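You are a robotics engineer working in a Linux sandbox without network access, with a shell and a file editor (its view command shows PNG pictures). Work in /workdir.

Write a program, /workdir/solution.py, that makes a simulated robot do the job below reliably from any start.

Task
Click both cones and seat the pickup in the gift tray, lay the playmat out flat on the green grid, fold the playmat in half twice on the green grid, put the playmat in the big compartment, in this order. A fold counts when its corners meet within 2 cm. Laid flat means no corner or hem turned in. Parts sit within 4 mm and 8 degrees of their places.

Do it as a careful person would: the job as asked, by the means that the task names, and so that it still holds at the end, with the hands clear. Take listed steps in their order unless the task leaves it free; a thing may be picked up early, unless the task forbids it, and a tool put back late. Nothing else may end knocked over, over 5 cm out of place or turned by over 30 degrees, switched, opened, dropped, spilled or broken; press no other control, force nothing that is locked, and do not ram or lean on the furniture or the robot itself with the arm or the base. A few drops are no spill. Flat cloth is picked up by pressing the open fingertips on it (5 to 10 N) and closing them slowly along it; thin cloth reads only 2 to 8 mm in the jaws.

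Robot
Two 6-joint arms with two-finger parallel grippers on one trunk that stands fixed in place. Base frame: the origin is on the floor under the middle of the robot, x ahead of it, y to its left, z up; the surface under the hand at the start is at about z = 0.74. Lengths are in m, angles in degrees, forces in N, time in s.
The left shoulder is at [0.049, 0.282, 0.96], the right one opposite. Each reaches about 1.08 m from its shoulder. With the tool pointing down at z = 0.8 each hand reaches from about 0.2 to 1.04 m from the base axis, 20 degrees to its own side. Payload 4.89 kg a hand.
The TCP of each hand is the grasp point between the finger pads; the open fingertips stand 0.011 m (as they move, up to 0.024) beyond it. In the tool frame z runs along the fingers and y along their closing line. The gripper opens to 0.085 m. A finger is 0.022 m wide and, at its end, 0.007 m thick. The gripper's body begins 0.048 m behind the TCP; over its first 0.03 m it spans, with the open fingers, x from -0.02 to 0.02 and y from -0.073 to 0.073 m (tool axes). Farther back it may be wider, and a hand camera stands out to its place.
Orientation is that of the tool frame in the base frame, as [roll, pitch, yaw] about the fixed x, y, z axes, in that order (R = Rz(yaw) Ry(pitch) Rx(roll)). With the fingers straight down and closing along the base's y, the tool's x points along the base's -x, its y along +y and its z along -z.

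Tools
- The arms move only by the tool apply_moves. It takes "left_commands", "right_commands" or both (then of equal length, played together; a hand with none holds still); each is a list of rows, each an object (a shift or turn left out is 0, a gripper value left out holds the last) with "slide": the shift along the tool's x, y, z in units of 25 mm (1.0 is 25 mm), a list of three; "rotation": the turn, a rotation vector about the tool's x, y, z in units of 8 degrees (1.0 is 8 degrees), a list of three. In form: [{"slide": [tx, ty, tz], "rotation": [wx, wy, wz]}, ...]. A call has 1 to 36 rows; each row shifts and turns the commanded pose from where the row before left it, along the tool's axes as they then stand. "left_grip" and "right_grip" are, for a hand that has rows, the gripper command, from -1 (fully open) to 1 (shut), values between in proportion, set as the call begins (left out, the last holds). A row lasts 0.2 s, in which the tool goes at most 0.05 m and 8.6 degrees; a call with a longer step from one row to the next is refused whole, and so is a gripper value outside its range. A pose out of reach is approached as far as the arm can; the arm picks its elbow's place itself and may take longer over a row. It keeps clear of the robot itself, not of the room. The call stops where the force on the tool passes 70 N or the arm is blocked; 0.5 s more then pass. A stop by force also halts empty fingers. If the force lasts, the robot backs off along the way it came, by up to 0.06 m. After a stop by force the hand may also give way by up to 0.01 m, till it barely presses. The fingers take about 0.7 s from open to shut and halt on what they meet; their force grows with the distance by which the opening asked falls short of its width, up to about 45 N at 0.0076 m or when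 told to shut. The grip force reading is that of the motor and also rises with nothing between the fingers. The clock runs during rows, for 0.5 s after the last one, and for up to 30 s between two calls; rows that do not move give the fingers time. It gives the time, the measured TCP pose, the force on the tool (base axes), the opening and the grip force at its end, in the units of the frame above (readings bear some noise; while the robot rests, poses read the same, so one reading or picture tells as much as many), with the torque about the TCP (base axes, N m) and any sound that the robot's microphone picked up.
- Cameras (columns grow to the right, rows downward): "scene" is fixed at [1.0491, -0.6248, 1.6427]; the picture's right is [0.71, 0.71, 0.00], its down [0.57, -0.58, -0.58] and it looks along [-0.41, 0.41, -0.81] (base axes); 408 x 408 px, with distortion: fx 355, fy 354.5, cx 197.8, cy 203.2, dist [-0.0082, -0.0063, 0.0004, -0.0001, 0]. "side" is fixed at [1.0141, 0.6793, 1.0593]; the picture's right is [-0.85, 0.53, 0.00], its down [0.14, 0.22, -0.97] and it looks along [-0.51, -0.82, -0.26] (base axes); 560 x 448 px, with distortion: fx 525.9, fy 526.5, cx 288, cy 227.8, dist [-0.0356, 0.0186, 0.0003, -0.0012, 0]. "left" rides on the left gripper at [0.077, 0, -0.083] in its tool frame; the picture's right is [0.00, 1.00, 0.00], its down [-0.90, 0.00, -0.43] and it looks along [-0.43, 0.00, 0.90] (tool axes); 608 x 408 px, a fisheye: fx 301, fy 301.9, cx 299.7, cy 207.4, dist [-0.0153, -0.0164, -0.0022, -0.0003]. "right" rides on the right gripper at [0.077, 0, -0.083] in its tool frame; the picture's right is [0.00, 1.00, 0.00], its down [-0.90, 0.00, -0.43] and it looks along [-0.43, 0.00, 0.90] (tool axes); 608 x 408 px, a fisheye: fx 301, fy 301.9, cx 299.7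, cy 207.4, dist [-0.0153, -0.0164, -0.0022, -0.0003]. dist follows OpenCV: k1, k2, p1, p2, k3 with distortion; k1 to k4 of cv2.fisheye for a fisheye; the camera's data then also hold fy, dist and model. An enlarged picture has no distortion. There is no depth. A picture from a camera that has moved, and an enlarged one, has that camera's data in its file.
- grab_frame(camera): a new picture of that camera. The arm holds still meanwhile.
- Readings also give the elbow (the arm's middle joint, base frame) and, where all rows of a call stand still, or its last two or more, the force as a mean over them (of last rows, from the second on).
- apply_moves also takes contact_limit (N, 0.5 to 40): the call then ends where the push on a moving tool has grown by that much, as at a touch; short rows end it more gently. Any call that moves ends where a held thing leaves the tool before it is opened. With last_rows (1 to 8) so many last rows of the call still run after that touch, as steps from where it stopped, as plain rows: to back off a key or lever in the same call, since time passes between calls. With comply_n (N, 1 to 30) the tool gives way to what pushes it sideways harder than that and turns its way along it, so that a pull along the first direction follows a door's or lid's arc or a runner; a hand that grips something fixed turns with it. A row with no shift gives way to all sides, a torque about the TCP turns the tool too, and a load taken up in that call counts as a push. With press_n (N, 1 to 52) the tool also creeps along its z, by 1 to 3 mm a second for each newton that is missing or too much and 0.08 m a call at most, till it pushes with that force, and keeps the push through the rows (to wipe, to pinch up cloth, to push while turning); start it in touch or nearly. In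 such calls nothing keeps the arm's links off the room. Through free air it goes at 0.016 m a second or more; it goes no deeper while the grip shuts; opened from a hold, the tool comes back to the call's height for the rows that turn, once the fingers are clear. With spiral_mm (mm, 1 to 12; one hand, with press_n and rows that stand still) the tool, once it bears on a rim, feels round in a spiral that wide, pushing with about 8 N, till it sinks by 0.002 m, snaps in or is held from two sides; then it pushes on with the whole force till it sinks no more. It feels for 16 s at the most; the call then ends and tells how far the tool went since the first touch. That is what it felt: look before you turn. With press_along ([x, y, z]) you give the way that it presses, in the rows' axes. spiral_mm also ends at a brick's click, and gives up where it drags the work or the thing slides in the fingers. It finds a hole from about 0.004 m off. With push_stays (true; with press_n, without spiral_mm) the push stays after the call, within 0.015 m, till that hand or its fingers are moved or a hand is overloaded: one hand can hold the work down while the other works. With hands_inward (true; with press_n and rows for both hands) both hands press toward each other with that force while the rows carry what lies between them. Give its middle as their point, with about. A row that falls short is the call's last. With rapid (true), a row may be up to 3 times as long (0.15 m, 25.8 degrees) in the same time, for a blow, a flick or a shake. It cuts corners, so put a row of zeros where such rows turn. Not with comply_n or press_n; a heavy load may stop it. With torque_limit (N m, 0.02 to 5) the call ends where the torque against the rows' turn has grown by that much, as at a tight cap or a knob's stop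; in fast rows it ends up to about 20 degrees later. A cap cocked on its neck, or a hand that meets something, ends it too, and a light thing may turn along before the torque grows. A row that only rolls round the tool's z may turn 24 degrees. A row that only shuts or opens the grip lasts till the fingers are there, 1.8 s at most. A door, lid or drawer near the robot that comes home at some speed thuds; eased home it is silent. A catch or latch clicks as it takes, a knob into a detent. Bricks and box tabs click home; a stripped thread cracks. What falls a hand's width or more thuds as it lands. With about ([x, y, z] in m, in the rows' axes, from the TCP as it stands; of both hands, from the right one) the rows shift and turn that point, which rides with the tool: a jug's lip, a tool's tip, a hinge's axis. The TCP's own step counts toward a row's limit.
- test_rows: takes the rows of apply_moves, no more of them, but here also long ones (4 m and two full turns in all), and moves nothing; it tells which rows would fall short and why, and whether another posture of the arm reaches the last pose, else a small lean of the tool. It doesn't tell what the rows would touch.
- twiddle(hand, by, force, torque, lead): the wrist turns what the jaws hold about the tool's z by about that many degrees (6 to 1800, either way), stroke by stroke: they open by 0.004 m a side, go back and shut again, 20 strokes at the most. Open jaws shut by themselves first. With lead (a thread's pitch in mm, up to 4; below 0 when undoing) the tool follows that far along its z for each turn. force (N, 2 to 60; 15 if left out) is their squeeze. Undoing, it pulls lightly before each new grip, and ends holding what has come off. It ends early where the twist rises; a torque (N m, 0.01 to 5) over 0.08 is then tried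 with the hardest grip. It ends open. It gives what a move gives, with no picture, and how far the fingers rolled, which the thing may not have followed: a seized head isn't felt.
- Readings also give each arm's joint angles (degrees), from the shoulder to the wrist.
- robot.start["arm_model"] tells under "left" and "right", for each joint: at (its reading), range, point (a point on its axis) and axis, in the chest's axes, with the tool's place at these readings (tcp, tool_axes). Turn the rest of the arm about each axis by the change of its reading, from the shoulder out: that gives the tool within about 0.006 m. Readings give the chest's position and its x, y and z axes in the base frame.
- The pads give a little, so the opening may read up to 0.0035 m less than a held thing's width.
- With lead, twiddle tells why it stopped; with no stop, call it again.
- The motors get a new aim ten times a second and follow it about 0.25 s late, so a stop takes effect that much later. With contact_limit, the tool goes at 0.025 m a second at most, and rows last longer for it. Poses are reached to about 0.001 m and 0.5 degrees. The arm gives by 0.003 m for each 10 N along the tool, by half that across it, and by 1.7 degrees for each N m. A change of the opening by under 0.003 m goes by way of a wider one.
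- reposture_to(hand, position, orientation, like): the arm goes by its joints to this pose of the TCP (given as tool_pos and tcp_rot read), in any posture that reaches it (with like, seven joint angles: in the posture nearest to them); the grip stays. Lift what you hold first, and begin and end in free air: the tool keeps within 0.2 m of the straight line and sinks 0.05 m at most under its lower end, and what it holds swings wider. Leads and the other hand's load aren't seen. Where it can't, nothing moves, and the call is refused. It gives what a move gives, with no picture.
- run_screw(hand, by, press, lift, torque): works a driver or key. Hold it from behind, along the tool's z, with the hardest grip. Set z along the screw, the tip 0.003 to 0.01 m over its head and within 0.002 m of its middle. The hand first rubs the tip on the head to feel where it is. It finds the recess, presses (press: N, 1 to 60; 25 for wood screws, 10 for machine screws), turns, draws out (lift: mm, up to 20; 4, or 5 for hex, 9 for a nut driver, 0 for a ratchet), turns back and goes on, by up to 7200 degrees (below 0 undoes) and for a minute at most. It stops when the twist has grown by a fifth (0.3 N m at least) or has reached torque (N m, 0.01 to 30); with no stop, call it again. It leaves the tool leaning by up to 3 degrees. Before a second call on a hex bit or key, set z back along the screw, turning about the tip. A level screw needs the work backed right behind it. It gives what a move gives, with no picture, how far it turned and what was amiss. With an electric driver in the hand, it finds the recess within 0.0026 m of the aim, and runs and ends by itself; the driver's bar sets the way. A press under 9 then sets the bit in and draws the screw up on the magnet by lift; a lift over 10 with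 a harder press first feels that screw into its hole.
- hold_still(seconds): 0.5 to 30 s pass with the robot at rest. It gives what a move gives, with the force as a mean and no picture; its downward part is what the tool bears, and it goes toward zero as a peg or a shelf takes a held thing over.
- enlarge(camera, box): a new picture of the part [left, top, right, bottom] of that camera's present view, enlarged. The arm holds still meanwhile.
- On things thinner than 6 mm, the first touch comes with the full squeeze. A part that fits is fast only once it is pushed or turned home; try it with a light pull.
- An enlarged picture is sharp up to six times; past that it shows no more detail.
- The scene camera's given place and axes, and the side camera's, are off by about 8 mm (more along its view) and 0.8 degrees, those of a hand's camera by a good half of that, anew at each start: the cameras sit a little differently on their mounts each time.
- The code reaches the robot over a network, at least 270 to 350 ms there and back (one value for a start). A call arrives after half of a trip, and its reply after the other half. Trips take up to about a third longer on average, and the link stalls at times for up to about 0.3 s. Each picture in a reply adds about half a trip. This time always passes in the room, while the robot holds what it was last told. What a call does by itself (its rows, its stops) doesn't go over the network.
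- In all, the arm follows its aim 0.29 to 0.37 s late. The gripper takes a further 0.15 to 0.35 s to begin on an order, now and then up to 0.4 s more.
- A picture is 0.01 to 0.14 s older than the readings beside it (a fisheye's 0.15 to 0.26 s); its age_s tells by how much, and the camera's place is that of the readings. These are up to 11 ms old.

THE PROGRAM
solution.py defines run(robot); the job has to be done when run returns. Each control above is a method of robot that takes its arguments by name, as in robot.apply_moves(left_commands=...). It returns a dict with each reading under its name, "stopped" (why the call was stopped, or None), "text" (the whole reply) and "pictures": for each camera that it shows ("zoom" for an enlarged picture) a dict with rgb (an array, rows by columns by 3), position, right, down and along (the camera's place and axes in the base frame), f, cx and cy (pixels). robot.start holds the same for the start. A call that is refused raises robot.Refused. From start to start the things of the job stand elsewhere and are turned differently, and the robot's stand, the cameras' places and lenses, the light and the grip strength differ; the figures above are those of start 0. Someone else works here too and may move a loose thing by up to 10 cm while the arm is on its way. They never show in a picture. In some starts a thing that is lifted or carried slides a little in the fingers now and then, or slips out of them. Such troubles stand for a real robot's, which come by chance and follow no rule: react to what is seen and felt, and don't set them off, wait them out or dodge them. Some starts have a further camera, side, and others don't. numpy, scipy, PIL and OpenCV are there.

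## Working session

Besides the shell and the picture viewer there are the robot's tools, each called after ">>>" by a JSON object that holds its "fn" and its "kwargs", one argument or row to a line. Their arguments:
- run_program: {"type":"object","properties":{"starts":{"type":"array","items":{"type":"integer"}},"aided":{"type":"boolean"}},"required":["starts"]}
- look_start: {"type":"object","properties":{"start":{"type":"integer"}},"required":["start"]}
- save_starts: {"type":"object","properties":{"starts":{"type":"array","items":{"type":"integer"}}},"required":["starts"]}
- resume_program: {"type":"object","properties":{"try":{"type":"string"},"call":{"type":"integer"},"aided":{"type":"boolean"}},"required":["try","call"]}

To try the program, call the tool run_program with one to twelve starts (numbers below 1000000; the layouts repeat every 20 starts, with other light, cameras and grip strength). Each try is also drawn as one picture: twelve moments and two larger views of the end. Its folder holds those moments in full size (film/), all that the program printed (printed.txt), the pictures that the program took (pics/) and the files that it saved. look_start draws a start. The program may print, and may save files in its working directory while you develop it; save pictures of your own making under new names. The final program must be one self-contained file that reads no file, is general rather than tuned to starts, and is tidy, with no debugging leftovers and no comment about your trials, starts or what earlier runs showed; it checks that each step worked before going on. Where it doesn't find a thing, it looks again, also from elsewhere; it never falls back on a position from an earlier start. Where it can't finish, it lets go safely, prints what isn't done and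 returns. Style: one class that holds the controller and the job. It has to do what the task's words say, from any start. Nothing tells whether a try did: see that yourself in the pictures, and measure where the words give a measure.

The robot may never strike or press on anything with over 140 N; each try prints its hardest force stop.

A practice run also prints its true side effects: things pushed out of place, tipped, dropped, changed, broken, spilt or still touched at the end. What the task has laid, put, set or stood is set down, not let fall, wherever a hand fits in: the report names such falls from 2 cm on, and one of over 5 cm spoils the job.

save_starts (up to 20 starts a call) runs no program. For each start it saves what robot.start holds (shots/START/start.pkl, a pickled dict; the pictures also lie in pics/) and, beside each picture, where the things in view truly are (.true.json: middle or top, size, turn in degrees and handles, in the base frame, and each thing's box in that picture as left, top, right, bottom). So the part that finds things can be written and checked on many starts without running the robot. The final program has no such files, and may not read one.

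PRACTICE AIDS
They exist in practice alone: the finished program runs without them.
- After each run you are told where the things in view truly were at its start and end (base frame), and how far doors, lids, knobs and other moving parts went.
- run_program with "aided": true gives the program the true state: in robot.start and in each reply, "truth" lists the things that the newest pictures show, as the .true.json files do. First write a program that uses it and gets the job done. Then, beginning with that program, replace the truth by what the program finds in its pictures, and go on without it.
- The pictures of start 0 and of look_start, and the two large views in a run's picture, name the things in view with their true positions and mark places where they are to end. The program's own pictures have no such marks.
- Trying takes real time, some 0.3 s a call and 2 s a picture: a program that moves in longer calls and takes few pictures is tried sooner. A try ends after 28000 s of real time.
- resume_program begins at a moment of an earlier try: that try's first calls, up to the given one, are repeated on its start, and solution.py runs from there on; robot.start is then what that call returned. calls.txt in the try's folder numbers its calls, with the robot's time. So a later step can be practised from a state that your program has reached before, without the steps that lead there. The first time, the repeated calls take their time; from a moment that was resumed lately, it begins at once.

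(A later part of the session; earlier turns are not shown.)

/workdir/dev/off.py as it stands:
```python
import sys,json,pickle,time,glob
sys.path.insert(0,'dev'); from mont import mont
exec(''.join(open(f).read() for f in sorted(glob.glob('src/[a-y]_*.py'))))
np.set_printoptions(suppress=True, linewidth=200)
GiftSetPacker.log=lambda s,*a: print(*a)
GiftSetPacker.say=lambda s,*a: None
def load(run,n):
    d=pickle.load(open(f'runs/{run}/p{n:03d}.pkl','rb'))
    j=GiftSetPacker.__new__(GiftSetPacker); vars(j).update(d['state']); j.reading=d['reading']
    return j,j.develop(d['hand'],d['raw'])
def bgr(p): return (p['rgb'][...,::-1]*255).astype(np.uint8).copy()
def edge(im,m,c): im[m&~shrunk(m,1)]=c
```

```bash
cd /workdir; ls runs | tail -20
```

```text
054_start219
054_start220
054_start221
054_start222
054_start223
055_start219
056_start219
057_start219
058_start224
058_start225
058_start226
058_start227
058_start228
058_start229
058_start230
058_start231
058_start232
058_start233
058_start234
058_start235
```

```bash
cd /workdir && ls runs/058_start225 && ls runs/058_start225/pics | wc -l && ls runs/058_start225/film && cat runs/058_start225/printed.txt | head -30 && head -150 runs/058_start225/calls.txt | cut -c1-200 | sed -n 60,150p
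```

```text
calls.txt
film
film.png
pics
printed.txt
solution.py
152
00_0s.png
01_34s.png
02_74s.png
03_100s.png
04_145s.png
05_184s.png
06_259s.png
07_330s.png
08_462s.png
09_575s.png
10_749s.png
11_812s.png
Not done: folding and stowing the playmat, the last check of the parts (the playmat could not be laid flat).
60 126.6 s apply_moves
61 127.0 s enlarge
62 129.1 s apply_moves
63 129.4 s enlarge
64 131.6 s apply_moves
65 134.3 s apply_moves
66 136.0 s apply_moves
67 137.7 s apply_moves
68 139.7 s apply_moves
69 140.0 s enlarge
70 140.7 s enlarge
71 144.7 s apply_moves
72 145.0 s enlarge
73 149.2 s apply_moves
74 149.6 s enlarge
75 151.7 s apply_moves
76 154.4 s apply_moves
77 156.9 s apply_moves
78 158.8 s apply_moves
79 159.1 s enlarge
80 163.4 s apply_moves
81 163.8 s enlarge
82 165.9 s apply_moves
83 166.2 s enlarge
84 168.2 s apply_moves
85 169.8 s apply_moves
86 171.7 s apply_moves
87 173.4 s apply_moves
88 175.5 s apply_moves
89 175.8 s enlarge
90 177.9 s apply_moves
91 178.3 s enlarge
92 180.3 s apply_moves
93 182.0 s apply_moves
94 183.7 s apply_moves
95 186.2 s apply_moves
96 187.9 s apply_moves
97 189.5 s apply_moves
98 191.6 s apply_moves
99 191.9 s enlarge
100 192.4 s enlarge
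101 197.7 s apply_moves
102 200.7 s apply_moves
103 202.5 s apply_moves
104 205.7 s apply_moves
105 207.4 s apply_moves
106 209.1 s apply_moves
107 212.7 s apply_moves
108 213.0 s grab_frame
109 213.6 s grab_frame
110 216.2 s apply_moves
111 216.5 s grab_frame
112 217.0 s grab_frame
113 220.4 s apply_moves
114 220.7 s grab_frame
115 224.5 s apply_moves
116 226.2 s apply_moves
117 232.2 s apply_moves
118 237.9 s apply_moves
119 240.2 s apply_moves
120 241.9 s apply_moves
121 244.9 s apply_moves
122 245.3 s grab_frame
123 245.8 s grab_frame
124 246.9 s test_rows
125 251.7 s apply_moves
126 253.3 s apply_moves
127 254.8 s apply_moves
128 259.2 s apply_moves
129 260.5 s apply_moves
130 262.2 s hold_still
131 265.6 s apply_moves
132 266.1 s grab_frame
133 266.6 s grab_frame
134 272.0 s apply_moves
135 274.6 s apply_moves
136 276.0 s apply_moves
137 277.9 s apply_moves
138 279.5 s hold_still
139 285.7 s apply_moves
140 288.0 s apply_moves
141 289.9 s apply_moves
142 291.5 s apply_moves
143 294.6 s apply_moves
144 295.0 s grab_frame
145 295.5 s grab_frame
146 296.5 s test_rows
147 301.3 s apply_moves
148 302.9 s apply_moves
149 304.4 s apply_moves
150 310.0 s apply_moves
```

```bash
cd /workdir && cat dev/a68.py && cat dev/e44.py && cat dev/build.sh && cat dev/e46.py && cat dev/tail.py | head -150
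```

```text
"""Top-down views, from the pictures of a try without logs: run, first call, last call, grid x, grid y."""
exec(open('/workdir/dev/off.py').read())
import os
run, first, last, gx, gy = sys.argv[1], int(sys.argv[2]), int(sys.argv[3]), float(sys.argv[4]), float(sys.argv[5])
size = float(sys.argv[6]) if len(sys.argv) > 6 else 0.5
ims = []
def pic_of(f):
    raw = json.load(open(f[:-3] + 'json')); raw['rgb'] = cv2.imread(f)
    return {'rgb': raw['rgb'].astype(np.float32) / 255, 'position': np.array(raw['position']), 'axes': np.stack([raw['right'], raw['down'], raw['along']], 1),
            'focus': np.array([raw['f'], raw.get('fy', raw['f'])]), 'centre': np.array([raw['cx'], raw['cy']]), 'dist': np.array(raw['dist']) if raw.get('model') == 'fisheye' else None}
for f in sorted(glob.glob(f'runs/{run}/pics/*_right.png')):
    n = int(os.path.basename(f)[:3])
    if first <= n <= last:
        pic = pic_of(f)
        points = lattice(np.array([gx, gy, 0]), (size, size), size / 299)
        im = (np.clip(sample(pic, pic['rgb'], at_height(points, TABLE + 0.004)), 0, 1)[::-1, ::-1] * 255).astype(np.uint8).copy()
        ims.append(cv2.putText(cv2.resize(im, (300, 300)), f'{run[-3:]} {n}', (3, 14), 0, 0.5, (255, 0, 255)))
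while len(ims) % 6: ims.append(ims[0] * 0)
cv2.imwrite(sys.argv[7] if len(sys.argv) > 7 else 'view/v1.png', np.vstack([np.hstack(ims[k:k + 6]) for k in range(0, len(ims), 6)]))
PEEK = False
@logged
def run(robot):
    GiftSetPacker(robot).do_job()
#!/bin/bash
cd /workdir; cat src/[a-y]_*.py dev/tail.py dev/draw.py "$@" > solution.py; python3 -m py_compile solution.py
PEEK = False
def treat(j, chart, opening, end, force, rows, shut=None):
    tips = j.four_tips(chart)
    tip = tips[read(chart, 'border', tips).argmin()] if not hasattr(j, 'bad') else tips[norm(tips - j.bad).argmin()]
    j.bad = tip
    border = float(read(chart, 'border', tip))
    out, options = bearing(tip - tips.mean(0)), []
    true_tip = tip + (0.059 - border) * heading(out)
    for hand, yaw in itertools.product(HANDS, wrap(out + 90, 180) + np.array([0, -180, 180])):
        steps = [j.lifted({hand: pose(true_tip, TABLE + tip_length(opening), yaw)}, height, out, end + shift)
                 for shift, height in ((-0.006, 0.04), (-0.006, 0.018), (0, 0.003))]
        options.append(((j.margin(steps) < 0, norm(steps[-1][hand][4:]), norm(tip - j.base[hand][:2]) + abs(yaw) / 1000), steps))
    steps = min(options, key=lambda option: option[0])[1]
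    j.log('treat', tip.round(3), border, opening, end, force, rows, shut)
    j.travel(steps[0], TABLE + 0.1, grips=dict.fromkeys(steps[0], opening))
    j.follow(steps[1:], speed=0.05, settle=1)
    j.rest(steps[0], rows, press_n=force)
    for h in steps[0]: j.say('pressed', h)
    if shut is not None:
        j.rest(steps[0], 8, grip=shut, press_n=force)
        for h in steps[0]: j.say('shut', h)
        j.rest(steps[0], 2, grip=opening, press_n=force)
    j.lift_off(steps[0])
    return j.scan()

@logged
def run(robot):
    j = restored(robot, 54, 'flat')
    chart = j.scan()
    chart = treat(j, chart, 0.004, -0.004, 5, 2)
    chart = treat(j, chart, 0.004, -0.004, 14, 20)
    chart = treat(j, chart, 0.024, -0.017, 6, 2, 0.014)
    chart = treat(j, chart, 0.024, -0.017, 6, 2, 0.008)
    # ---- dev only
    def log(self, *a):
        print(round(self.reading['clock'], 1), *a)

    def say(self, tag, h):
        l = self.reading
        extra = [x for x in l['text'].split('\n') if not x.startswith(('left', 'right', 'clock', 'chest'))]
        print(round(l['clock'], 1), tag, h, self.measured(h).round(4).tolist(), 'F', l[h + '_force'], 'w', l[h + '_gripper_width'], 'gf', l[h + '_grip_force'], extra)

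    def peek(self, tag, near=None):
        _peeks[0] += 1
        if PEEK and near:
            _peeks[0] -= 1
            c = closeup(self, tag, self.fingertips(near) * [1, 1, 0] + [0, -0.04, TABLE + 0.02], 60 if 'side' in CAMS else 40, 'side' if 'side' in CAMS else 'scene')
            if c is not None: print(round(self.reading['clock'], 1), tag, (c - [0, 0, TABLE]).round(3).tolist())
        elif PEEK and 'side' in CAMS:
            c = snap(self, f'{_peeks[0]:02d}_{tag}', 'side', [110, 90, 430, 410])
        elif PEEK:
            c = snap(self, f'{_peeks[0]:02d}_{tag}', 'scene', [80, 70, 330, 320])
        else:
            return True
        if c is not None: print('     gaps', gaps(c))
        return True

    def ear_shot(self, tip):
        c = closeup(self, 'ear', at_height(tip, TABLE), 20, 'side' if 'side' in CAMS else 'scene') if PEEK else None
        if c is not None: truth(self, 'ear')

    def jaw_shots(self, tag, hands):
        for h in hands if PEEK else ():
            _peeks[0] += 1
            pic = self.zoom(h, self.fingertips(h), 0.055)
            cv2.imwrite(f'x_{_peeks[0]:02d}_{tag}_{h}.png', (pic['rgb'][..., ::-1] * 255).astype(np.uint8))

    def mark(self, name):
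        _marks[name] = _marks.get(name, -1) + 1
        if name != 'scan': truth(self, name)
        save_state(self, name + (str(_marks[name]) if _marks[name] else ''))

    def note(self, tag, chart, layers=0):
        _peeks[0] += 1
        c = truth(self, tag)
        if chart is None: return
        if layers == 1:
            frame, size = self.box_of(chart)
            self.log('flatness', frame.round(3), size.round(3), round(chart['cloth'].sum() * MAP_STEP ** 2 / MAT.prod(), 3), read(chart, 'border', self.four_tips(chart)).round(3),
                     read(chart, 'border', chart['rim']).min().round(3), outside(self.grid, GRID, chart['rim']).max().round(3), self.lies_open(chart), self.lies_flat(chart))
            self.mark('scan')
        im = draw(chart, self.mat_corners(chart) if layers == 1 else (), None, ())
        if c is not None:
            for k, p in enumerate(c):
                q = (p[:2] - chart['points'][0, 0]) / MAP_STEP
                at = (int(im.shape[1] - 1 - round(q[1])), int(im.shape[0] - 1 - round(q[0])))
                cv2.circle(im, at, 2, (0, 0, 0), -1); cv2.putText(im, 'ABCD'[k], (at[0] + 5, at[1]), 0, 0.4, (0, 0, 0))
        cv2.imwrite(f'x_{_peeks[0]:02d}_{tag}{layers}.png', im[50:-50, 50:-50])

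_peeks = [0]
_marks = {}
PEEK = True
CAMS = ['side']
import pickle as _pk
np.set_printoptions(suppress=True, linewidth=200)
_dev = GiftSetPacker.develop
_count = [0]
def _develop(self, hand, raw):
    _count[0] += 1
    _pk.dump({'hand': hand, 'raw': raw, 'reading': {k: v for k, v in self.reading.items() if k != 'pictures'},
              'state': {k: v for k, v in vars(self).items() if k not in ('robot', 'reading', 'first')}}, open(f'p{_count[0]:03d}.pkl', 'wb'))
    self.pic_no = _count[0]
    return _dev(self, hand, raw)
GiftSetPacker.develop = _develop

_truth = {}
class _Spy:
    def __init__(self, robot):
        self._r = robot
        self.start, self.Refused = robot.start, robot.Refused
        self.n = 0
    def __getattr__(self, name):
        f = getattr(self._r, name)
        def call(**kw):
            r = f(**kw)
            self.n += 1
            for t in r.get('truth') or []:
                _truth[t['name']] = t
            return r
        return call

def truth(j, tag=''):
    t = _truth.get('playmat')
    if t:
        print(round(j.reading['clock'], 1), 'call', j.robot.n, 'pic', _count[0], tag, 'TRUE', ((np.array(t['own_corners']) - [0, 0, TABLE]) * 1000).round().astype(int).tolist(), t.get('lies_open'))
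        return np.array(t['own_corners'])

def snap(j, name, cam='side', box=None):
    rep = j.robot.grab_frame(camera=cam) if box is None else j.robot.enlarge(camera=cam, box=box)
    cv2.imwrite(f'x_{name}.png', rep['pictures'][cam if box is None else 'zoom']['rgb'][..., ::-1])
    return truth(j, name)

def gaps(c):
    return {a + b: round(float(norm(c['ABCD'.index(a)] - c['ABCD'.index(b)])) * 1000) for a, b in itertools.combinations('ABCD', 2)}

import os as _os, time as _time
def save_state(j, name):
    _pk.dump({k: v for k, v in vars(j).items() if k not in ('robot', 'reading', 'room')}, open(f'state_{name}.pkl', 'wb'))
    print('STATE', name, 'call', j.robot.n, 'clock', j.reading['clock'], 'wall', round(_time.time() - _t0))
_t0 = _time.time()
import sys as _sys, traceback as _tb
RUN, START = [int(x) for x in _os.path.basename(_os.getcwd()).split('_start')] if '_start' in _os.getcwd() else (0, 0)
def logged(f):
    def run(robot):
        out, _sys.stdout = _sys.stdout, open('log.txt', 'w', buffering=1)
        try:
            f(_Spy(robot))
        except Exception:
            _tb.print_exc(file=_sys.stdout); print('EXC', _tb.format_exc().splitlines()[-1], file=out)
        print('wall', round(_time.time() - _t0), _time.ctime())
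        _sys.stdout = out
    return run
def restored(robot, run, name):
    j = GiftSetPacker.__new__(GiftSetPacker)
    vars(j).update(_pk.load(open(f'/workdir/runs/{run:03d}_start{START}/state_{name}.pkl', 'rb')))
    j.robot, j.reading = robot, robot.start
    j.lays = getattr(j, 'lays', 1)
    return j

def closeup(j, name, point, half=45, cam='side'):
    c = CAM0[cam]
    d = np.asarray(point, float) - c['position']
    u, v = c['cx'] + c['f'] * (d @ c['right']) / (d @ c['along']), c['cy'] + c['f'] * (d @ c['down']) / (d @ c['along'])
    h, w = c['rgb'].shape[:2]
    u, v = np.clip(u, half, w - half), np.clip(v, half, h - half)
    _peeks[0] += 1
    rep = j.robot.enlarge(camera=cam, box=[int(u - half), int(v - half), int(u + half), int(v + half)])
    cv2.imwrite(f'x_{_peeks[0]:02d}_{name}.png', rep['pictures']['zoom']['rgb'][..., ::-1])
    return np.array(_truth['playmat']['own_corners']) if 'playmat' in _truth else None
CAM0 = {}
def fingertips(j, h):
    p = j.measured(h)
    return p[:3] + attitude(p).apply([0, 0, tip_length(j.width(h))])
```

View /workdir/runs/058_start225/film.png

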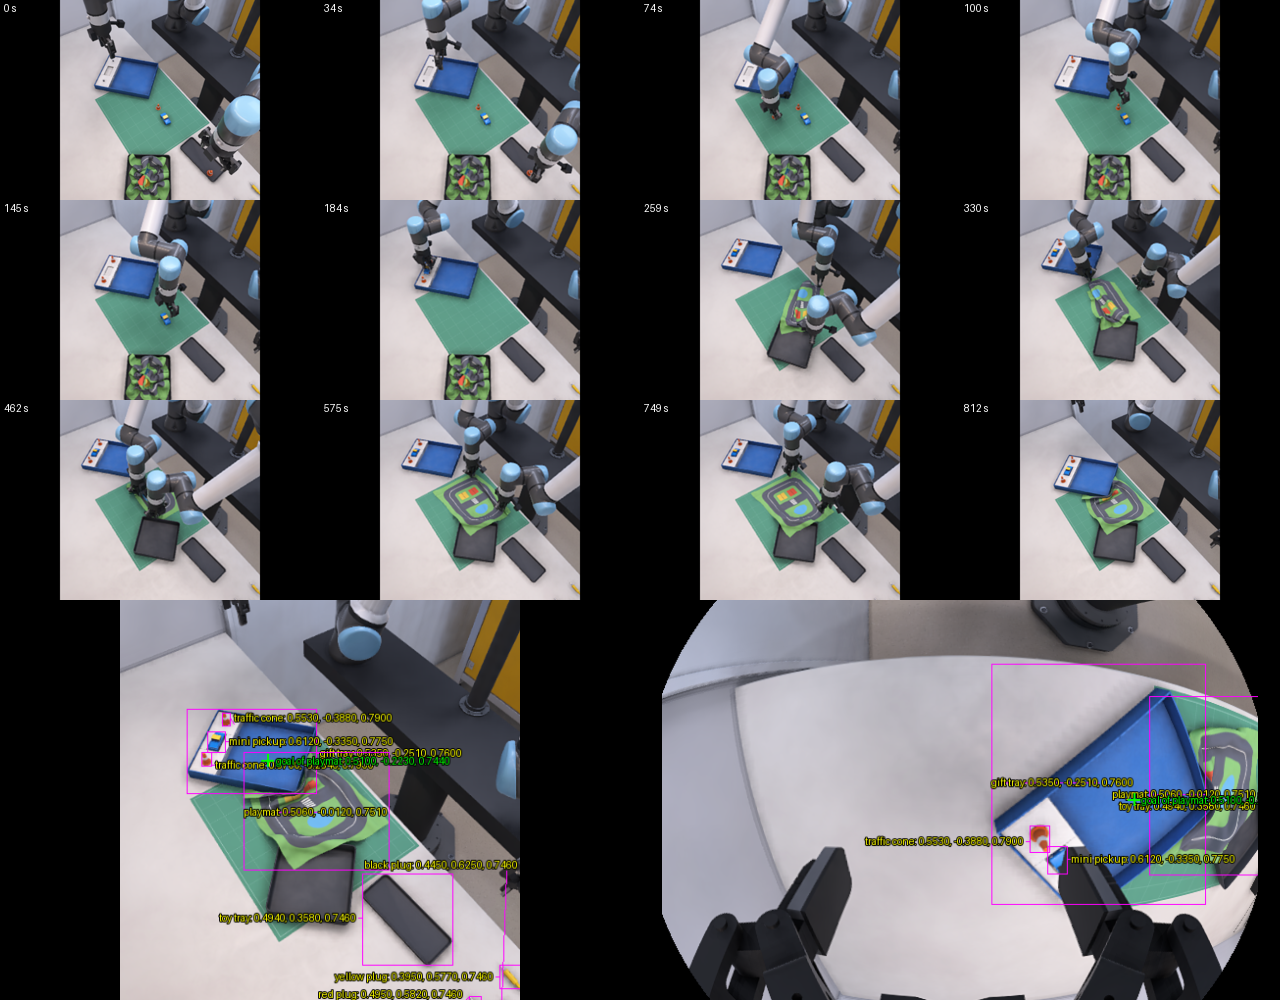

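```bash
cd /workdir && ls runs/058_start225/pics | grep png | sed -n 25,70p | tr '\n' ' '; cat src/b_motion.py
```

```text
069_zoom.png 076_zoom.png 078_zoom.png 081_zoom.png 088_zoom.png 089_zoom.png 092_zoom.png 094_zoom.png 100_zoom.png 103_zoom.png 105_zoom.png 112_zoom.png 114_zoom.png 123_zoom.png 124_zoom.png 134_left.png 135_right.png 137_left.png 138_right.png 141_left.png 151_left.png 152_right.png 162_left.png 163_right.png 176_left.png 177_right.png 186_left.png 187_right.png 196_left.png 197_right.png 217_left.png 218_right.png 227_left.png 228_right.png 237_left.png 238_right.png 256_left.png 257_right.png 277_left.png 278_right.png 297_left.png 298_right.png 318_left.png 319_right.png 338_left.png 339_right.png class GiftSetPacker:
    """The controller of both arms and their cameras, and the job that they do."""

    def __init__(self, robot):
        self.robot = robot
        self.reading = robot.start
        self.mount = {hand: np.zeros(6) for hand in HANDS}
        self.gain = {hand: np.ones(3) for hand in HANDS}
        self.camera = {}
        chest = np.array(robot.start['chest position'])
        self.base = {hand: chest + robot.start['arm_model'][hand]['point'][0] for hand in HANDS}
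        self.aim = {hand: self.measured(hand) for hand in HANDS}
        self.slipped = False
        self.grid = None
        self.tray = None
        self.loose = {}
        self.seated = []
        self.room = None
        self.clutter = None
        self.lays = 0

    # ------------------------------------------------------------------ arms

    def measured(self, hand):
        turn = Rotation.from_euler('xyz', self.reading[hand + '_tcp_rot'], degrees=True)
        now = pose_of(self.reading[hand + '_tool_pos'], turn)
        now[3] = self.easiest_yaw(hand, now) + wrap(now[3] - self.easiest_yaw(hand, now))
        return now

    def width(self, hand):
        return self.reading[hand + '_gripper_width']

    def wrist(self, hand, p):
        """Where the wrist's middle joint is at this pose, and the level direction of the arm's plane."""
        fingers = attitude(p).apply([0, 0, 1])
        flange = p[:3] - 0.242 * fingers
        span = flange - self.base[hand]
        ahead = np.append(heading(bearing(span) + SIDE[hand] * math.degrees(math.asin(min(0.134 / norm(span[:2]), 1)))), 0)
        link = np.cross(fingers, [-ahead[1], ahead[0], 0])
        return flange - 0.1 * link / norm(link), ahead

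    def slack(self, hand, p):
        """How much farther the arm could stretch at this pose (below 0: out of reach)."""
        joint, ahead = self.wrist(hand, p)
        span = joint - self.base[hand]
        return 0.812 - math.hypot(span @ ahead, span[2])

    def easiest_yaw(self, hand, p):
        return bearing(p[:2] - self.base[hand][:2]) + 10 * SIDE[hand]

    def can_turn(self, hand, p):
        return abs(p[3] - self.easiest_yaw(hand, p)) < 160

    def eased(self, hand, p):
        """The pose with the fingers leaning, about their tips, away from the arm's base as far as the reach needs."""
        for lean in range(0, 41, 2):
            eased = leaning(p, bearing(p[:2] - self.base[hand][:2]), lean)
            if self.slack(hand, eased) > 0.012:
                break
        return eased

    def within_reach(self, hand, p):
        """The pose drawn toward the arm's base as far as the reach needs."""
        p = p.copy()
        while self.slack(hand, p) < 0.01:
            p[:2] += 0.02 * (self.base[hand][:2] - p[:2])
        return p

    def clearance(self, poses):
        """The gap between the two hands and wrists at these poses (hand -> pose)."""
        balls = []
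        for hand, p in poses.items():
            middles, radii = gripper_balls(p)
            joint, ahead = self.wrist(hand, p)
            outward = SIDE[hand] * np.array([-ahead[1], ahead[0], 0])
            links = [(joint + middles[-2]) / 2, joint - 0.02 * outward, joint + 0.04 * outward, joint + 0.1 * outward]
            balls.append((np.vstack([middles, links]), np.append(radii, [0.043] * 4)))
        (a, r), (b, s) = balls
        return (norm(a[:, None] - b) - r[:, None] - s).min()

    def margin(self, steps):
        """The least room, in reach and between the hands, over a list of poses (hand -> pose); below 0 they can't be taken."""
        room = [self.slack(hand, p) if self.can_turn(hand, p) else -1 for step in steps for hand, p in step.items()]
        return min(room + [self.clearance(step) for step in steps if len(step) == 2])

    def rows(self, hand, path):
        """The rows that take a hand from its present aim through these poses."""
        return [{'slide': (attitude(a).inv().apply(b[:3] - a[:3]) / 0.025).tolist(),
                 'rotation': ((attitude(a).inv() * attitude(b)).as_rotvec(degrees=True) / 8).round(9).tolist()}
                for a, b in zip([self.aim[hand], *path], path)]

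    def reachable(self, steps):
        """Whether the arms can go through a list of poses (hand -> pose) without meeting the robot itself."""
        commands = {hand + '_commands': self.rows(hand, [step[hand] for step in steps]) for hand in steps[0]}
        return self.margin(steps) > 0 and 'fall short' not in self.robot.test_rows(**commands)['text']

    def send(self, paths, grips=None, **options):
        """Plays one call: paths holds for each hand the poses at which its rows end."""
        for hand, path in paths.items():
            options[hand + '_commands'] = self.rows(hand, path)
            if grips and hand in grips:
                options[hand + '_grip'] = float(np.clip(1 - 2 * grips[hand] / OPEN, -1, 1))
        self.reading = self.robot.apply_moves(**options)
        arrived = not self.reading['stopped']
        self.slipped = not arrived and 'left the tool' in self.reading['stopped']
        if self.slipped:
            self.log('SLIP', self.reading['stopped'])
            self.reading = dict(self.robot.hold_still(seconds=0.8), stopped=self.reading['stopped'])
        for hand, path in paths.items():
            now = self.measured(hand)
            lost = self.reading['stopped'] or 'press_n' in options or norm(now[:3] - path[-1][:3]) > 0.025
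            self.aim[hand] = now if lost else path[-1]
            arrived = arrived and not lost
            if lost and not self.reading['stopped'] and 'press_n' not in options: self.say('SHORT %s' % path[-1].round(3), hand)
        return arrived

    def move(self, routes, speed=0.22, grips=None, settle=0, **options):
        """Takes the hands together through their waypoints (routes: hand -> poses); tells whether they got there."""
        paths = {hand: [] for hand in routes}
        here = {hand: self.aim[hand] for hand in routes}
        for leg in zip(*routes.values()):
            goal = dict(zip(routes, leg))
            change = [goal[hand] - here[hand] for hand in routes]
            count = max(math.ceil(max(norm(d[:3]) / (0.2 * speed), (abs(d[3]) + norm(d[4:])) / 8.4, 1e-6)) for d in change)
            for hand in routes:
                paths[hand] += list(np.linspace(here[hand], goal[hand], count + 1)[1:])
            here = goal
        paths = {hand: path + path[-1:] * settle for hand, path in paths.items()}
        for first in range(0, len(next(iter(paths.values()))), 36):
            if not self.send({hand: path[first:first + 36] for hand, path in paths.items()}, grips, **options):
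                return False
            grips = None
        if settle >= 2:
            self.aim.update({hand: self.measured(hand) for hand in routes})
        return True

    def follow(self, steps, **options):
        """Takes the hands through a list of poses (hand -> pose)."""
        return self.move({hand: [step[hand] for step in steps] for hand in steps[0]}, **options)

    def go(self, hand, *route, grip=None, **options):
        return self.move({hand: route}, grips=None if grip is None else {hand: grip}, **options)

    def home_in(self, hand, goal):
        """A short, exact move: goes on till the measured place is within half a millimetre of the goal."""
        for _ in range(3):
            self.go(hand, goal, speed=0.06, settle=2)
            if norm(self.measured(hand)[:2] - goal[:2]) < 0.0005:
                break

    def heard(self, sound):
        return any(line.startswith('heard') and sound in line for line in self.reading['text'].splitlines())

    def raised(self, hand, by):
        return self.aim[hand] + [0, 0, by, 0, 0, 0]

    def rest(self, hands, rows=1, grip=None, **options):
        grips = None if grip is None else dict.fromkeys(hands, grip)
        return self.send({hand: [self.aim[hand]] * rows for hand in hands}, grips, **options)

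    def route(self, hand, goal, height=TRAVEL):
        """Waypoints to a goal: up to a safe height, across and down."""
        up, over = self.aim[hand].copy(), goal.copy()
        up[2], over[2] = max(up[2], height), max(over[2], height)
        return [up, over, goal]

    def travel(self, goals, height=TRAVEL, **options):
        """Takes hands over all things to their goals (hand -> pose); a lone hand first has the other make way."""
        if len(goals) == 1:
            self.make_way(*next(iter(goals.items())))
        for _ in range(3):
            if self.move({hand: self.route(hand, goal, height) for hand, goal in goals.items()}, **options) or self.slipped:
                return
        require(False, 'an arm could not get where it had to go')

    def parking(self, hand):
        return pose((0.42, 0.50 * SIDE[hand]), TABLE + 0.28)

    def make_way(self, hand, goal):
        other = 'left' if hand == 'right' else 'right'
        farthest = min(SIDE[hand] * goal[1], SIDE[hand] * self.aim[hand][1])
        if SIDE[hand] * self.aim[other][1] > farthest - 0.36:
            aside = self.parking(other)
            aside[1] = SIDE[other] * max(0.50, 0.38 - farthest)
            self.go(other, *self.route(other, aside))

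    def feel_down(self, hand, depth, force=3.0, speed=0.02):
        """Lowers the hand by depth at the most; tells whether it touched something on the way."""
        self.go(hand, self.raised(hand, -depth), speed=speed, contact_limit=force)
        return bool(self.reading['stopped'])

    # --------------------------------------------------------------- cameras

    def mounted(self, pic, mount):
        """The picture with its camera's place corrected by a shift and turn in the camera's own axes."""
        return dict(pic, position=pic['given_position'] + pic['given_axes'] @ mount[:3],
                    axes=pic['given_axes'] @ Rotation.from_rotvec(mount[3:]).as_matrix())

    def develop(self, hand, raw):
        rgb = np.clip(raw['rgb'] * (self.gain[hand] / 255), 0, 1).astype(np.float32)
        rgb = np.where(raw['rgb'] > 252, rgb.max(-1, keepdims=True), rgb)
        fisheye = raw.get('model') == 'fisheye'
        pic = {'hand': hand, 'rgb': rgb,
               'hsv': cv2.cvtColor(cv2.GaussianBlur(rgb, (0, 0), 0.7), cv2.COLOR_RGB2HSV),
               'given_position': np.array(raw['position'], float),
               'given_axes': Rotation.from_matrix(np.stack([raw['right'], raw['down'], raw['along']], 1)).as_matrix(),
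               'focus': np.array([raw['f'], raw.get('fy', raw['f'])]), 'centre': np.array([raw['cx'], raw['cy']]),
               'dist': np.array(raw['dist']) if fisheye else None}
        pic = self.mounted(pic, self.mount[hand])
        pic['hidden'] = self.hidden(hand, pic)
        return pic

    def hidden(self, hand, pic):
        """The pixels in which the gripper, or the edge of the view, may hide something."""
        mask = np.ones(pic['rgb'].shape[:2], bool)
        mask[2:-2, 2:-2] = False
        if pic['dist'] is not None:
            v, u = np.indices(mask.shape)
            mask[np.hypot(u - pic['centre'][0], v - pic['centre'][1]) > 0.96 * pic['focus'][0]] = True
        now = self.measured(hand)
        for piece in gripper_blocks(self.width(hand)):
            points = np.vstack([piece + (other - piece) * share for other in piece for share in (0, 0.25, 0.5)])
            mask |= silhouette(pic, now[:3] + attitude(now).apply(points))
        return grown(mask, 4)

    def look(self, hand):
        return self.develop(hand, self.robot.grab_frame(camera=hand)['pictures'][hand])

    def zoom(self, hand, point, radius):
        """An enlarged picture of what lies within radius of a point."""
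        now, view = self.measured(hand), self.mounted(self.camera[hand], self.mount[hand])
        view.update(position=now[:3] + attitude(now).apply(view['position']), axes=attitude(now).as_matrix() @ view['axes'])
        half = float(np.clip(view['focus'][0] * radius / norm(point - view['position']), 40, 170))
        u, v = np.clip(project(view, point), half, view['size'] - half)
        reply = self.robot.enlarge(camera=hand, box=[int(u - half), int(v - half), int(u + half), int(v + half)])
        return self.develop(hand, reply['pictures']['zoom'])

    def set_up_cameras(self):
        """Notes how each camera rides on its hand, and sets its colour gains so that the table top comes out grey."""
        table = at_height(lattice(np.array([0.75, 0, 0]), (0.5, 1.6), 0.005), TABLE)
        for hand in HANDS:
            pic = self.develop(hand, self.robot.start['pictures'][hand])
            rgb = sample(pic, pic['rgb'], table)[sample(pic, pic['hidden'], table) == 0]
            white = np.median(rgb[rgb.min(1) >= np.percentile(rgb.min(1), 75)], 0)
            self.gain[hand] = white.min() / white
            back = attitude(self.aim[hand]).inv()
            self.camera[hand] = {'given_position': back.apply(pic['given_position'] - self.aim[hand][:3]),
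                                 'given_axes': back.as_matrix() @ pic['given_axes'], 'size': np.array(pic['rgb'].shape[1::-1]),
                                 **{key: pic[key] for key in ('focus', 'centre', 'dist')}}
        return [self.develop(hand, self.robot.start['pictures'][hand]) for hand in HANDS]
```

```bash
cd /workdir && python3 -c "
import cv2,numpy as np
r='runs/058_start225/pics/'
ims=[cv2.imread(r+f) for f in ('137_left.png','141_left.png','151_left.png','152_right.png')]
cv2.imwrite('view/v1.png',np.vstack([np.hstack(ims[:2]),np.hstack(ims[2:])]))
"; grep -h -i "mat tray\|toy tray\|heap" runs/052_start205/log.txt | head; ls runs/052_start205 | head -80 | tr '\n' ' '; grep -h " heap \| towed " runs/05[24]_start*/log.txt | cut -c1-220
```

```text
190.2 heap (array([  0.74014771,   0.2827529 , -32.57405853]), True)
198.6 heap left [0.703, 0.2272, 0.7861, 54.5002, 0.2209, -0.0347] F [0.3, 0.5, -0.5] w 0.0095 gf 26.1 []
calls.txt film film.png log.txt p001.pkl p002.pkl p003.pkl p004.pkl p005.pkl p006.pkl p007.pkl p008.pkl p009.pkl p010.pkl p011.pkl p012.pkl p013.pkl p014.pkl p015.pkl p016.pkl p017.pkl p018.pkl p019.pkl p020.pkl p021.pkl p022.pkl p023.pkl p024.pkl p025.pkl p026.pkl p027.pkl p028.pkl p029.pkl p030.pkl p031.pkl p032.pkl p033.pkl p034.pkl p035.pkl p036.pkl p037.pkl p038.pkl p039.pkl p040.pkl p041.pkl p042.pkl p043.pkl p044.pkl p045.pkl p046.pkl p047.pkl p048.pkl p049.pkl p050.pkl p051.pkl p052.pkl p053.pkl p054.pkl p055.pkl p056.pkl p057.pkl p058.pkl p059.pkl p060.pkl p061.pkl p062.pkl p063.pkl p064.pkl p065.pkl p066.pkl p067.pkl p068.pkl p069.pkl p070.pkl p071.pkl p072.pkl p073.pkl p074.pkl pics printed.txt 159.0 heap (array([ 0.84147006,  0.23528996, -8.13007355]), True)
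168.7 heap left [0.8285, 0.171, 0.7829, 78.9997, 0.0409, -0.3136] F [-0.4, 0.1, 0.4] w 0.0101 gf 26.3 []
174.6 towed left [0.426, -0.1296, 0.7806, 0.0, 0.0, -0.2] F [0.0, 0.0, 0.3] w 0.0101 gf 26.0 []
190.1 heap (array([  0.84122944,   0.2159754 , -13.24054718]), True)
202.7 heap left [0.8233, 0.1496, 0.7824, 73.6995, 0.1078, -0.3441] F [0.7, 1.2, 0.4] w 0.0037 gf 11.2 []
208.4 towed left [0.5216, -0.1362, 0.782, -0.2, 0.1, -0.0003] F [0.7, -0.4, 0.3] w 0.0037 gf 11.3 []
154.2 heap (array([0.83249992, 0.21149999, 0.        ]), True)
166.6 heap left [0.8268, 0.1459, 0.7832, 87.0001, 0.1051, 0.0946] F [0.3, 0.8, 1.0] w 0.0038 gf 8.1 []
172.4 towed left [0.4228, -0.1311, 0.7846, -0.3001, 0.1005, 0.0995] F [-0.7, -0.3, 0.7] w 0.0038 gf 7.8 []
499.6 heap (array([  0.69125056,  -0.47830963, -10.78426361]), True)
142.7 heap (array([0.83405644, 0.33176374, 8.47113228]), True)
155.2 heap left [0.8412, 0.2697, 0.7856, 95.4997, 0.4077, -0.0612] F [0.0, 1.6, 0.4] w 0.0029 gf 4.7 []
160.7 towed left [0.5294, -0.0271, 0.7836, 0.6002, 0.1021, -0.1989] F [-0.1, -0.4, -0.1] w 0.0023 gf 4.4 []
170.4 heap (array([0.77999997, 0.324     , 0.        ]), True)
183.2 heap left [0.778, 0.2602, 0.7877, 87.0997, 0.2946, -0.1151] F [0.8, 0.0, -0.5] w 0.0036 gf 7.9 []
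188.8 towed left [0.4266, -0.03, 0.7865, 0.4002, 0.1014, -0.1993] F [0.3, -0.4, 0.1] w 0.0036 gf 7.2 []
190.2 heap (array([  0.74014771,   0.2827529 , -32.57405853]), True)
198.6 heap left [0.703, 0.2272, 0.7861, 54.5002, 0.2209, -0.0347] F [0.3, 0.5, -0.5] w 0.0095 gf 26.1 []
204.1 towed left [0.3767, -0.0335, 0.7826, 0.1002, 0.2002, -0.0997] F [0.1, -0.8, -0.1] w 0.007 gf 17.8 []
149.7 heap (array([ 0.85593581,  0.26846102, -2.38596344]), True)
159.2 heap left [0.8499, 0.2019, 0.7851, 84.6001, -0.109, -0.0901] F [-0.1, -0.4, -0.6] w 0.0105 gf 22.3 []
164.8 towed left [0.4747, -0.0807, 0.7843, 0.1998, -0.1996, -0.1007] F [0.6, 0.9, 0.6] w 0.0105 gf 21.1 []
175.1 heap (array([  0.86171329,   0.13857812, -17.28149414]), True)
183.4 heap left [0.8382, 0.0764, 0.7817, 69.7, 0.1041, 0.2814] F [0.5, 0.9, -0.5] w 0.0064 gf 25.3 []
188.7 towed left [0.4748, -0.1822, 0.7822, 0.2, -0.0003, 0.1] F [0.1, -0.8, 0.0] w 0.0028 gf 42.6 []
190.8 heap (array([ 0.81943786,  0.23151848, 10.00798321]), True)
203.7 heap left [0.8236, 0.1671, 0.7846, 96.9001, 0.0873, 0.1113] F [0.4, 1.2, 0.0] w 0.0035 gf 9.7 []
209.7 towed left [0.4212, -0.1292, 0.7825, 0.0998, -0.0997, -0.2002] F [-0.2, 0.4, -0.7] w 0.003 gf 8.9 []
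680.1 heap (array([ 0.64947265, -0.50570083, -7.76516724]), True)
706.6 heap (array([ 0.64929473, -0.50547135, -7.94347382]), True)
733.4 heap (array([ 0.64950001, -0.50549996, -7.94347382]), True)
759.9 heap (array([ 0.64922744, -0.50586253, -8.32565308]), True)
786.4 heap (array([ 0.64970529, -0.50552863, -7.94347382]), True)
812.5 heap (array([ 0.64980406, -0.50492251, -8.32565308]), True)
838.8 heap (array([ 0.64879435, -0.50455332, -8.29714966]), True)
865.1 heap (array([ 0.64987206, -0.50450218, -8.47116089]), True)
170.2 heap (array([ 0.78339714,  0.25883821, 30.96376419]), True)
183.7 heap left [0.8158, 0.2002, 0.7883, 118.2, -0.1763, -0.0945] F [0.2, 0.6, -1.2] w 0.0028 gf 2.2 []
190.3 towed left [0.3779, -0.0798, 0.7863, 0.3, 0.001, -0.2] F [-0.3, -0.7, -0.6] w 0.0028 gf 2.2 []
168.0 heap (array([ 0.86524546,  0.27230951, 19.5731144 ]), True)
180.7 heap left [0.8845, 0.2089, 0.7868, 106.2998, -0.1521, 0.1639] F [0.5, -0.4, 0.7] w 0.0041 gf 14.6 []
186.4 towed left [0.473, -0.029, 0.7856, -0.4, 0.1, -0.0007] F [0.5, -0.3, 0.0] w 0.0036 gf 13.9 []
461.0 heap (array([  0.66921663,  -0.36755556, -14.38139343]), True)
485.8 heap (array([  0.6688019 ,  -0.36744332, -15.94538879]), True)
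510.2 heap (array([  0.66939092,  -0.36760995, -15.70864868]), True)
535.5 heap (array([  0.66836548,  -0.36732689, -15.25511932]), True)
560.1 heap (array([  0.66904068,  -0.36824116, -14.38139343]), True)
584.6 heap (array([  0.66910613,  -0.36861545, -15.42215729]), True)
609.6 heap (array([  0.66927075,  -0.36796188, -14.62088776]), True)
634.2 heap (array([  0.66914421,  -0.36753976, -15.42215729]), True)
658.5 heap (array([  0.66882759,  -0.3681249 , -15.42215729]), True)
168.7 heap (array([  0.9195649 ,   0.21921086, -17.10276031]), True)
177.5 heap left [0.8963, 0.1574, 0.7848, 69.8, 0.0691, 0.1877] F [0.2, 0.7, 0.6] w 0.0038 gf 8.1 []
182.9 towed left [0.5231, -0.0801, 0.7834, 0.1, 0.1, 0.0002] F [0.4, 0.1, 0.1] w 0.0038 gf 8.0 []
906.9 heap (array([  0.64409995,  -0.49169999, -18.43506622]), True)
932.0 heap (array([  0.63965183,  -0.48921835, -24.22770691]), True)
957.3 heap (array([  0.63990444,  -0.488657  , -24.22770691]), True)
982.3 heap (array([  0.64745897,  -0.49354911, -13.24054718]), True)
155.5 heap (array([ 0.70604259,  0.31388414, -6.34017181]), True)
167.5 heap left [0.6958, 0.2486, 0.787, 81.0002, 0.1301, 0.1819] F [0.8, -0.1, 0.8] w 0.0039 gf 7.2 []
173.0 towed left [0.377, -0.0329, 0.7854, 0.0001, 0.1, -0.1] F [-0.1, -0.1, 0.4] w 0.0039 gf 6.5 []
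148.0 heap (array([ 0.74731046,  0.14164178, -5.82633972]), True)
160.0 heap left [0.7396, 0.0777, 0.7827, 81.1005, -0.244, -0.2654] F [0.7, 0.9, 0.1] w 0.0042 gf 8.5 []
165.3 towed left [0.4269, -0.1814, 0.7836, 0.4, 0.0021, -0.3] F [0.1, -0.1, -0.2] w 0.0037 gf 8.3 []
224.9 heap (array([ 0.91453016,  0.32055134, 14.62088299]), True)
237.5 heap left [0.9289, 0.2579, 0.7866, 101.6, -0.0603, 0.2939] F [-0.3, 2.4, 1.9] w 0.0036 gf 4.9 []
243.4 towed left [0.5254, -0.0295, 0.7865, 0.1, -0.0003, 0.2] F [1.2, 0.7, -0.1] w 0.0025 gf 39.0 []
171.7 heap (array([ 0.7967723 ,  0.35647848, 19.4400425 ]), True)
181.0 heap left [0.815, 0.2926, 0.7856, 106.5998, -0.2202, 0.0387] F [-0.8, -0.6, 0.0] w 0.0093 gf 29.1 []
186.8 towed left [0.4756, 0.02, 0.7853, 0.1997, 0.1993, 0.2007] F [-0.5, 0.1, -0.3] w 0.0029 gf 30.0 []
157.5 heap (array([ 0.88913763,  0.28183347, 20.28256035]), True)
167.7 heap left [0.9102, 0.2181, 0.7855, 107.2998, -0.155, 0.1612] F [-0.2, -0.7, 2.7] w 0.0032 gf 43.8 []
173.8 towed left [0.474, -0.0291, 0.7853, -0.2002, -0.2003, -0.0993] F [0.5, 0.2, 0.0] w 0.0032 gf 43.5 []
155.1 heap (array([ 0.85395002,  0.21914999, 18.43495369]), True)
165.2 heap left [0.87, 0.1557, 0.7849, 105.5005, 0.1126, 0.3425] F [0.8, 0.2, -0.6] w 0.0089 gf 32.1 []
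171.0 towed left [0.5252, -0.0813, 0.7856, 0.2995, 0.1984, 0.301] F [0.3, 0.0, 0.7] w 0.0032 gf 32.1 []
139.4 heap (array([ 0.71881992,  0.18245509, 17.02050781]), True)
149.6 heap left [0.7365, 0.119, 0.7833, 104.2999, 0.1216, -0.0722] F [0.0, 1.3, 0.0] w 0.0094 gf 29.6 []
155.4 towed left [0.3765, -0.1309, 0.7815, -0.0, -0.1, 0.0] F [1.4, 0.0, 0.7] w 0.0031 gf 30.1 []
586.1 heap (array([ 0.61443734, -0.49620777, 14.82648373]), True)
201.2 heap (array([  0.88443708,   0.20285179, -23.02549744]), True)
213.3 heap left [0.855, 0.1436, 0.7874, 63.9003, -0.3134, 0.0422] F [0.4, 0.2, 0.6] w 0.0042 gf 11.9 []
219.0 towed left [0.5239, -0.1308, 0.7871, 0.3, 0.0, 0.0] F [1.2, 0.2, 0.7] w 0.0034 gf 11.2 []
152.9 heap (array([ 0.84099376,  0.23738632, -8.29714966]), True)
165.0 heap left [0.8278, 0.1711, 0.7888, 78.7995, -0.2554, 0.2545] F [-0.8, 0.4, 0.5] w 0.0041 gf 5.4 []
170.8 towed left [0.4282, -0.1305, 0.786, 0.4997, -0.1982, -0.2017] F [0.1, 0.7, 0.3] w 0.0041 gf 4.8 []
496.4 heap (array([ 0.63586384, -0.54194862, 24.30454826]), True)
159.8 heap (array([  0.84238243,   0.2165294 , -14.03624725]), True)
171.9 heap left [0.8244, 0.1553, 0.7822, 73.1, 0.0581, 0.1914] F [-0.2, -1.7, 0.2] w 0.0028 gf 6.3 []
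177.5 towed left [0.5259, -0.1314, 0.7816, 0.3, 0.0005, -0.1] F [0.4, 0.2, 0.7] w 0.0028 gf 5.9 []
155.8 heap (array([0.83249998, 0.21149999, 0.        ]), True)
168.2 heap left [0.8304, 0.1465, 0.7824, 87.0997, -0.0847, 0.3047] F [-1.3, 0.5, 0.1] w 0.0036 gf 14.0 []
174.0 towed left [0.426, -0.1315, 0.7822, 0.1997, 0.0986, 0.4003] F [-0.3, 0.3, -0.5] w 0.0036 gf 13.5 []
216.1 heap (array([0.83372998, 0.33188999, 8.13008785]), True)
228.8 heap left [0.8405, 0.2678, 0.7854, 95.1, -0.0089, 0.0996] F [-0.8, 0.8, 0.6] w 0.0037 gf 4.3 []
234.4 towed left [0.5257, -0.0291, 0.7838, -0.1, 0.0002, 0.1] F [1.0, -0.6, 0.0] w 0.0037 gf 4.3 []
```

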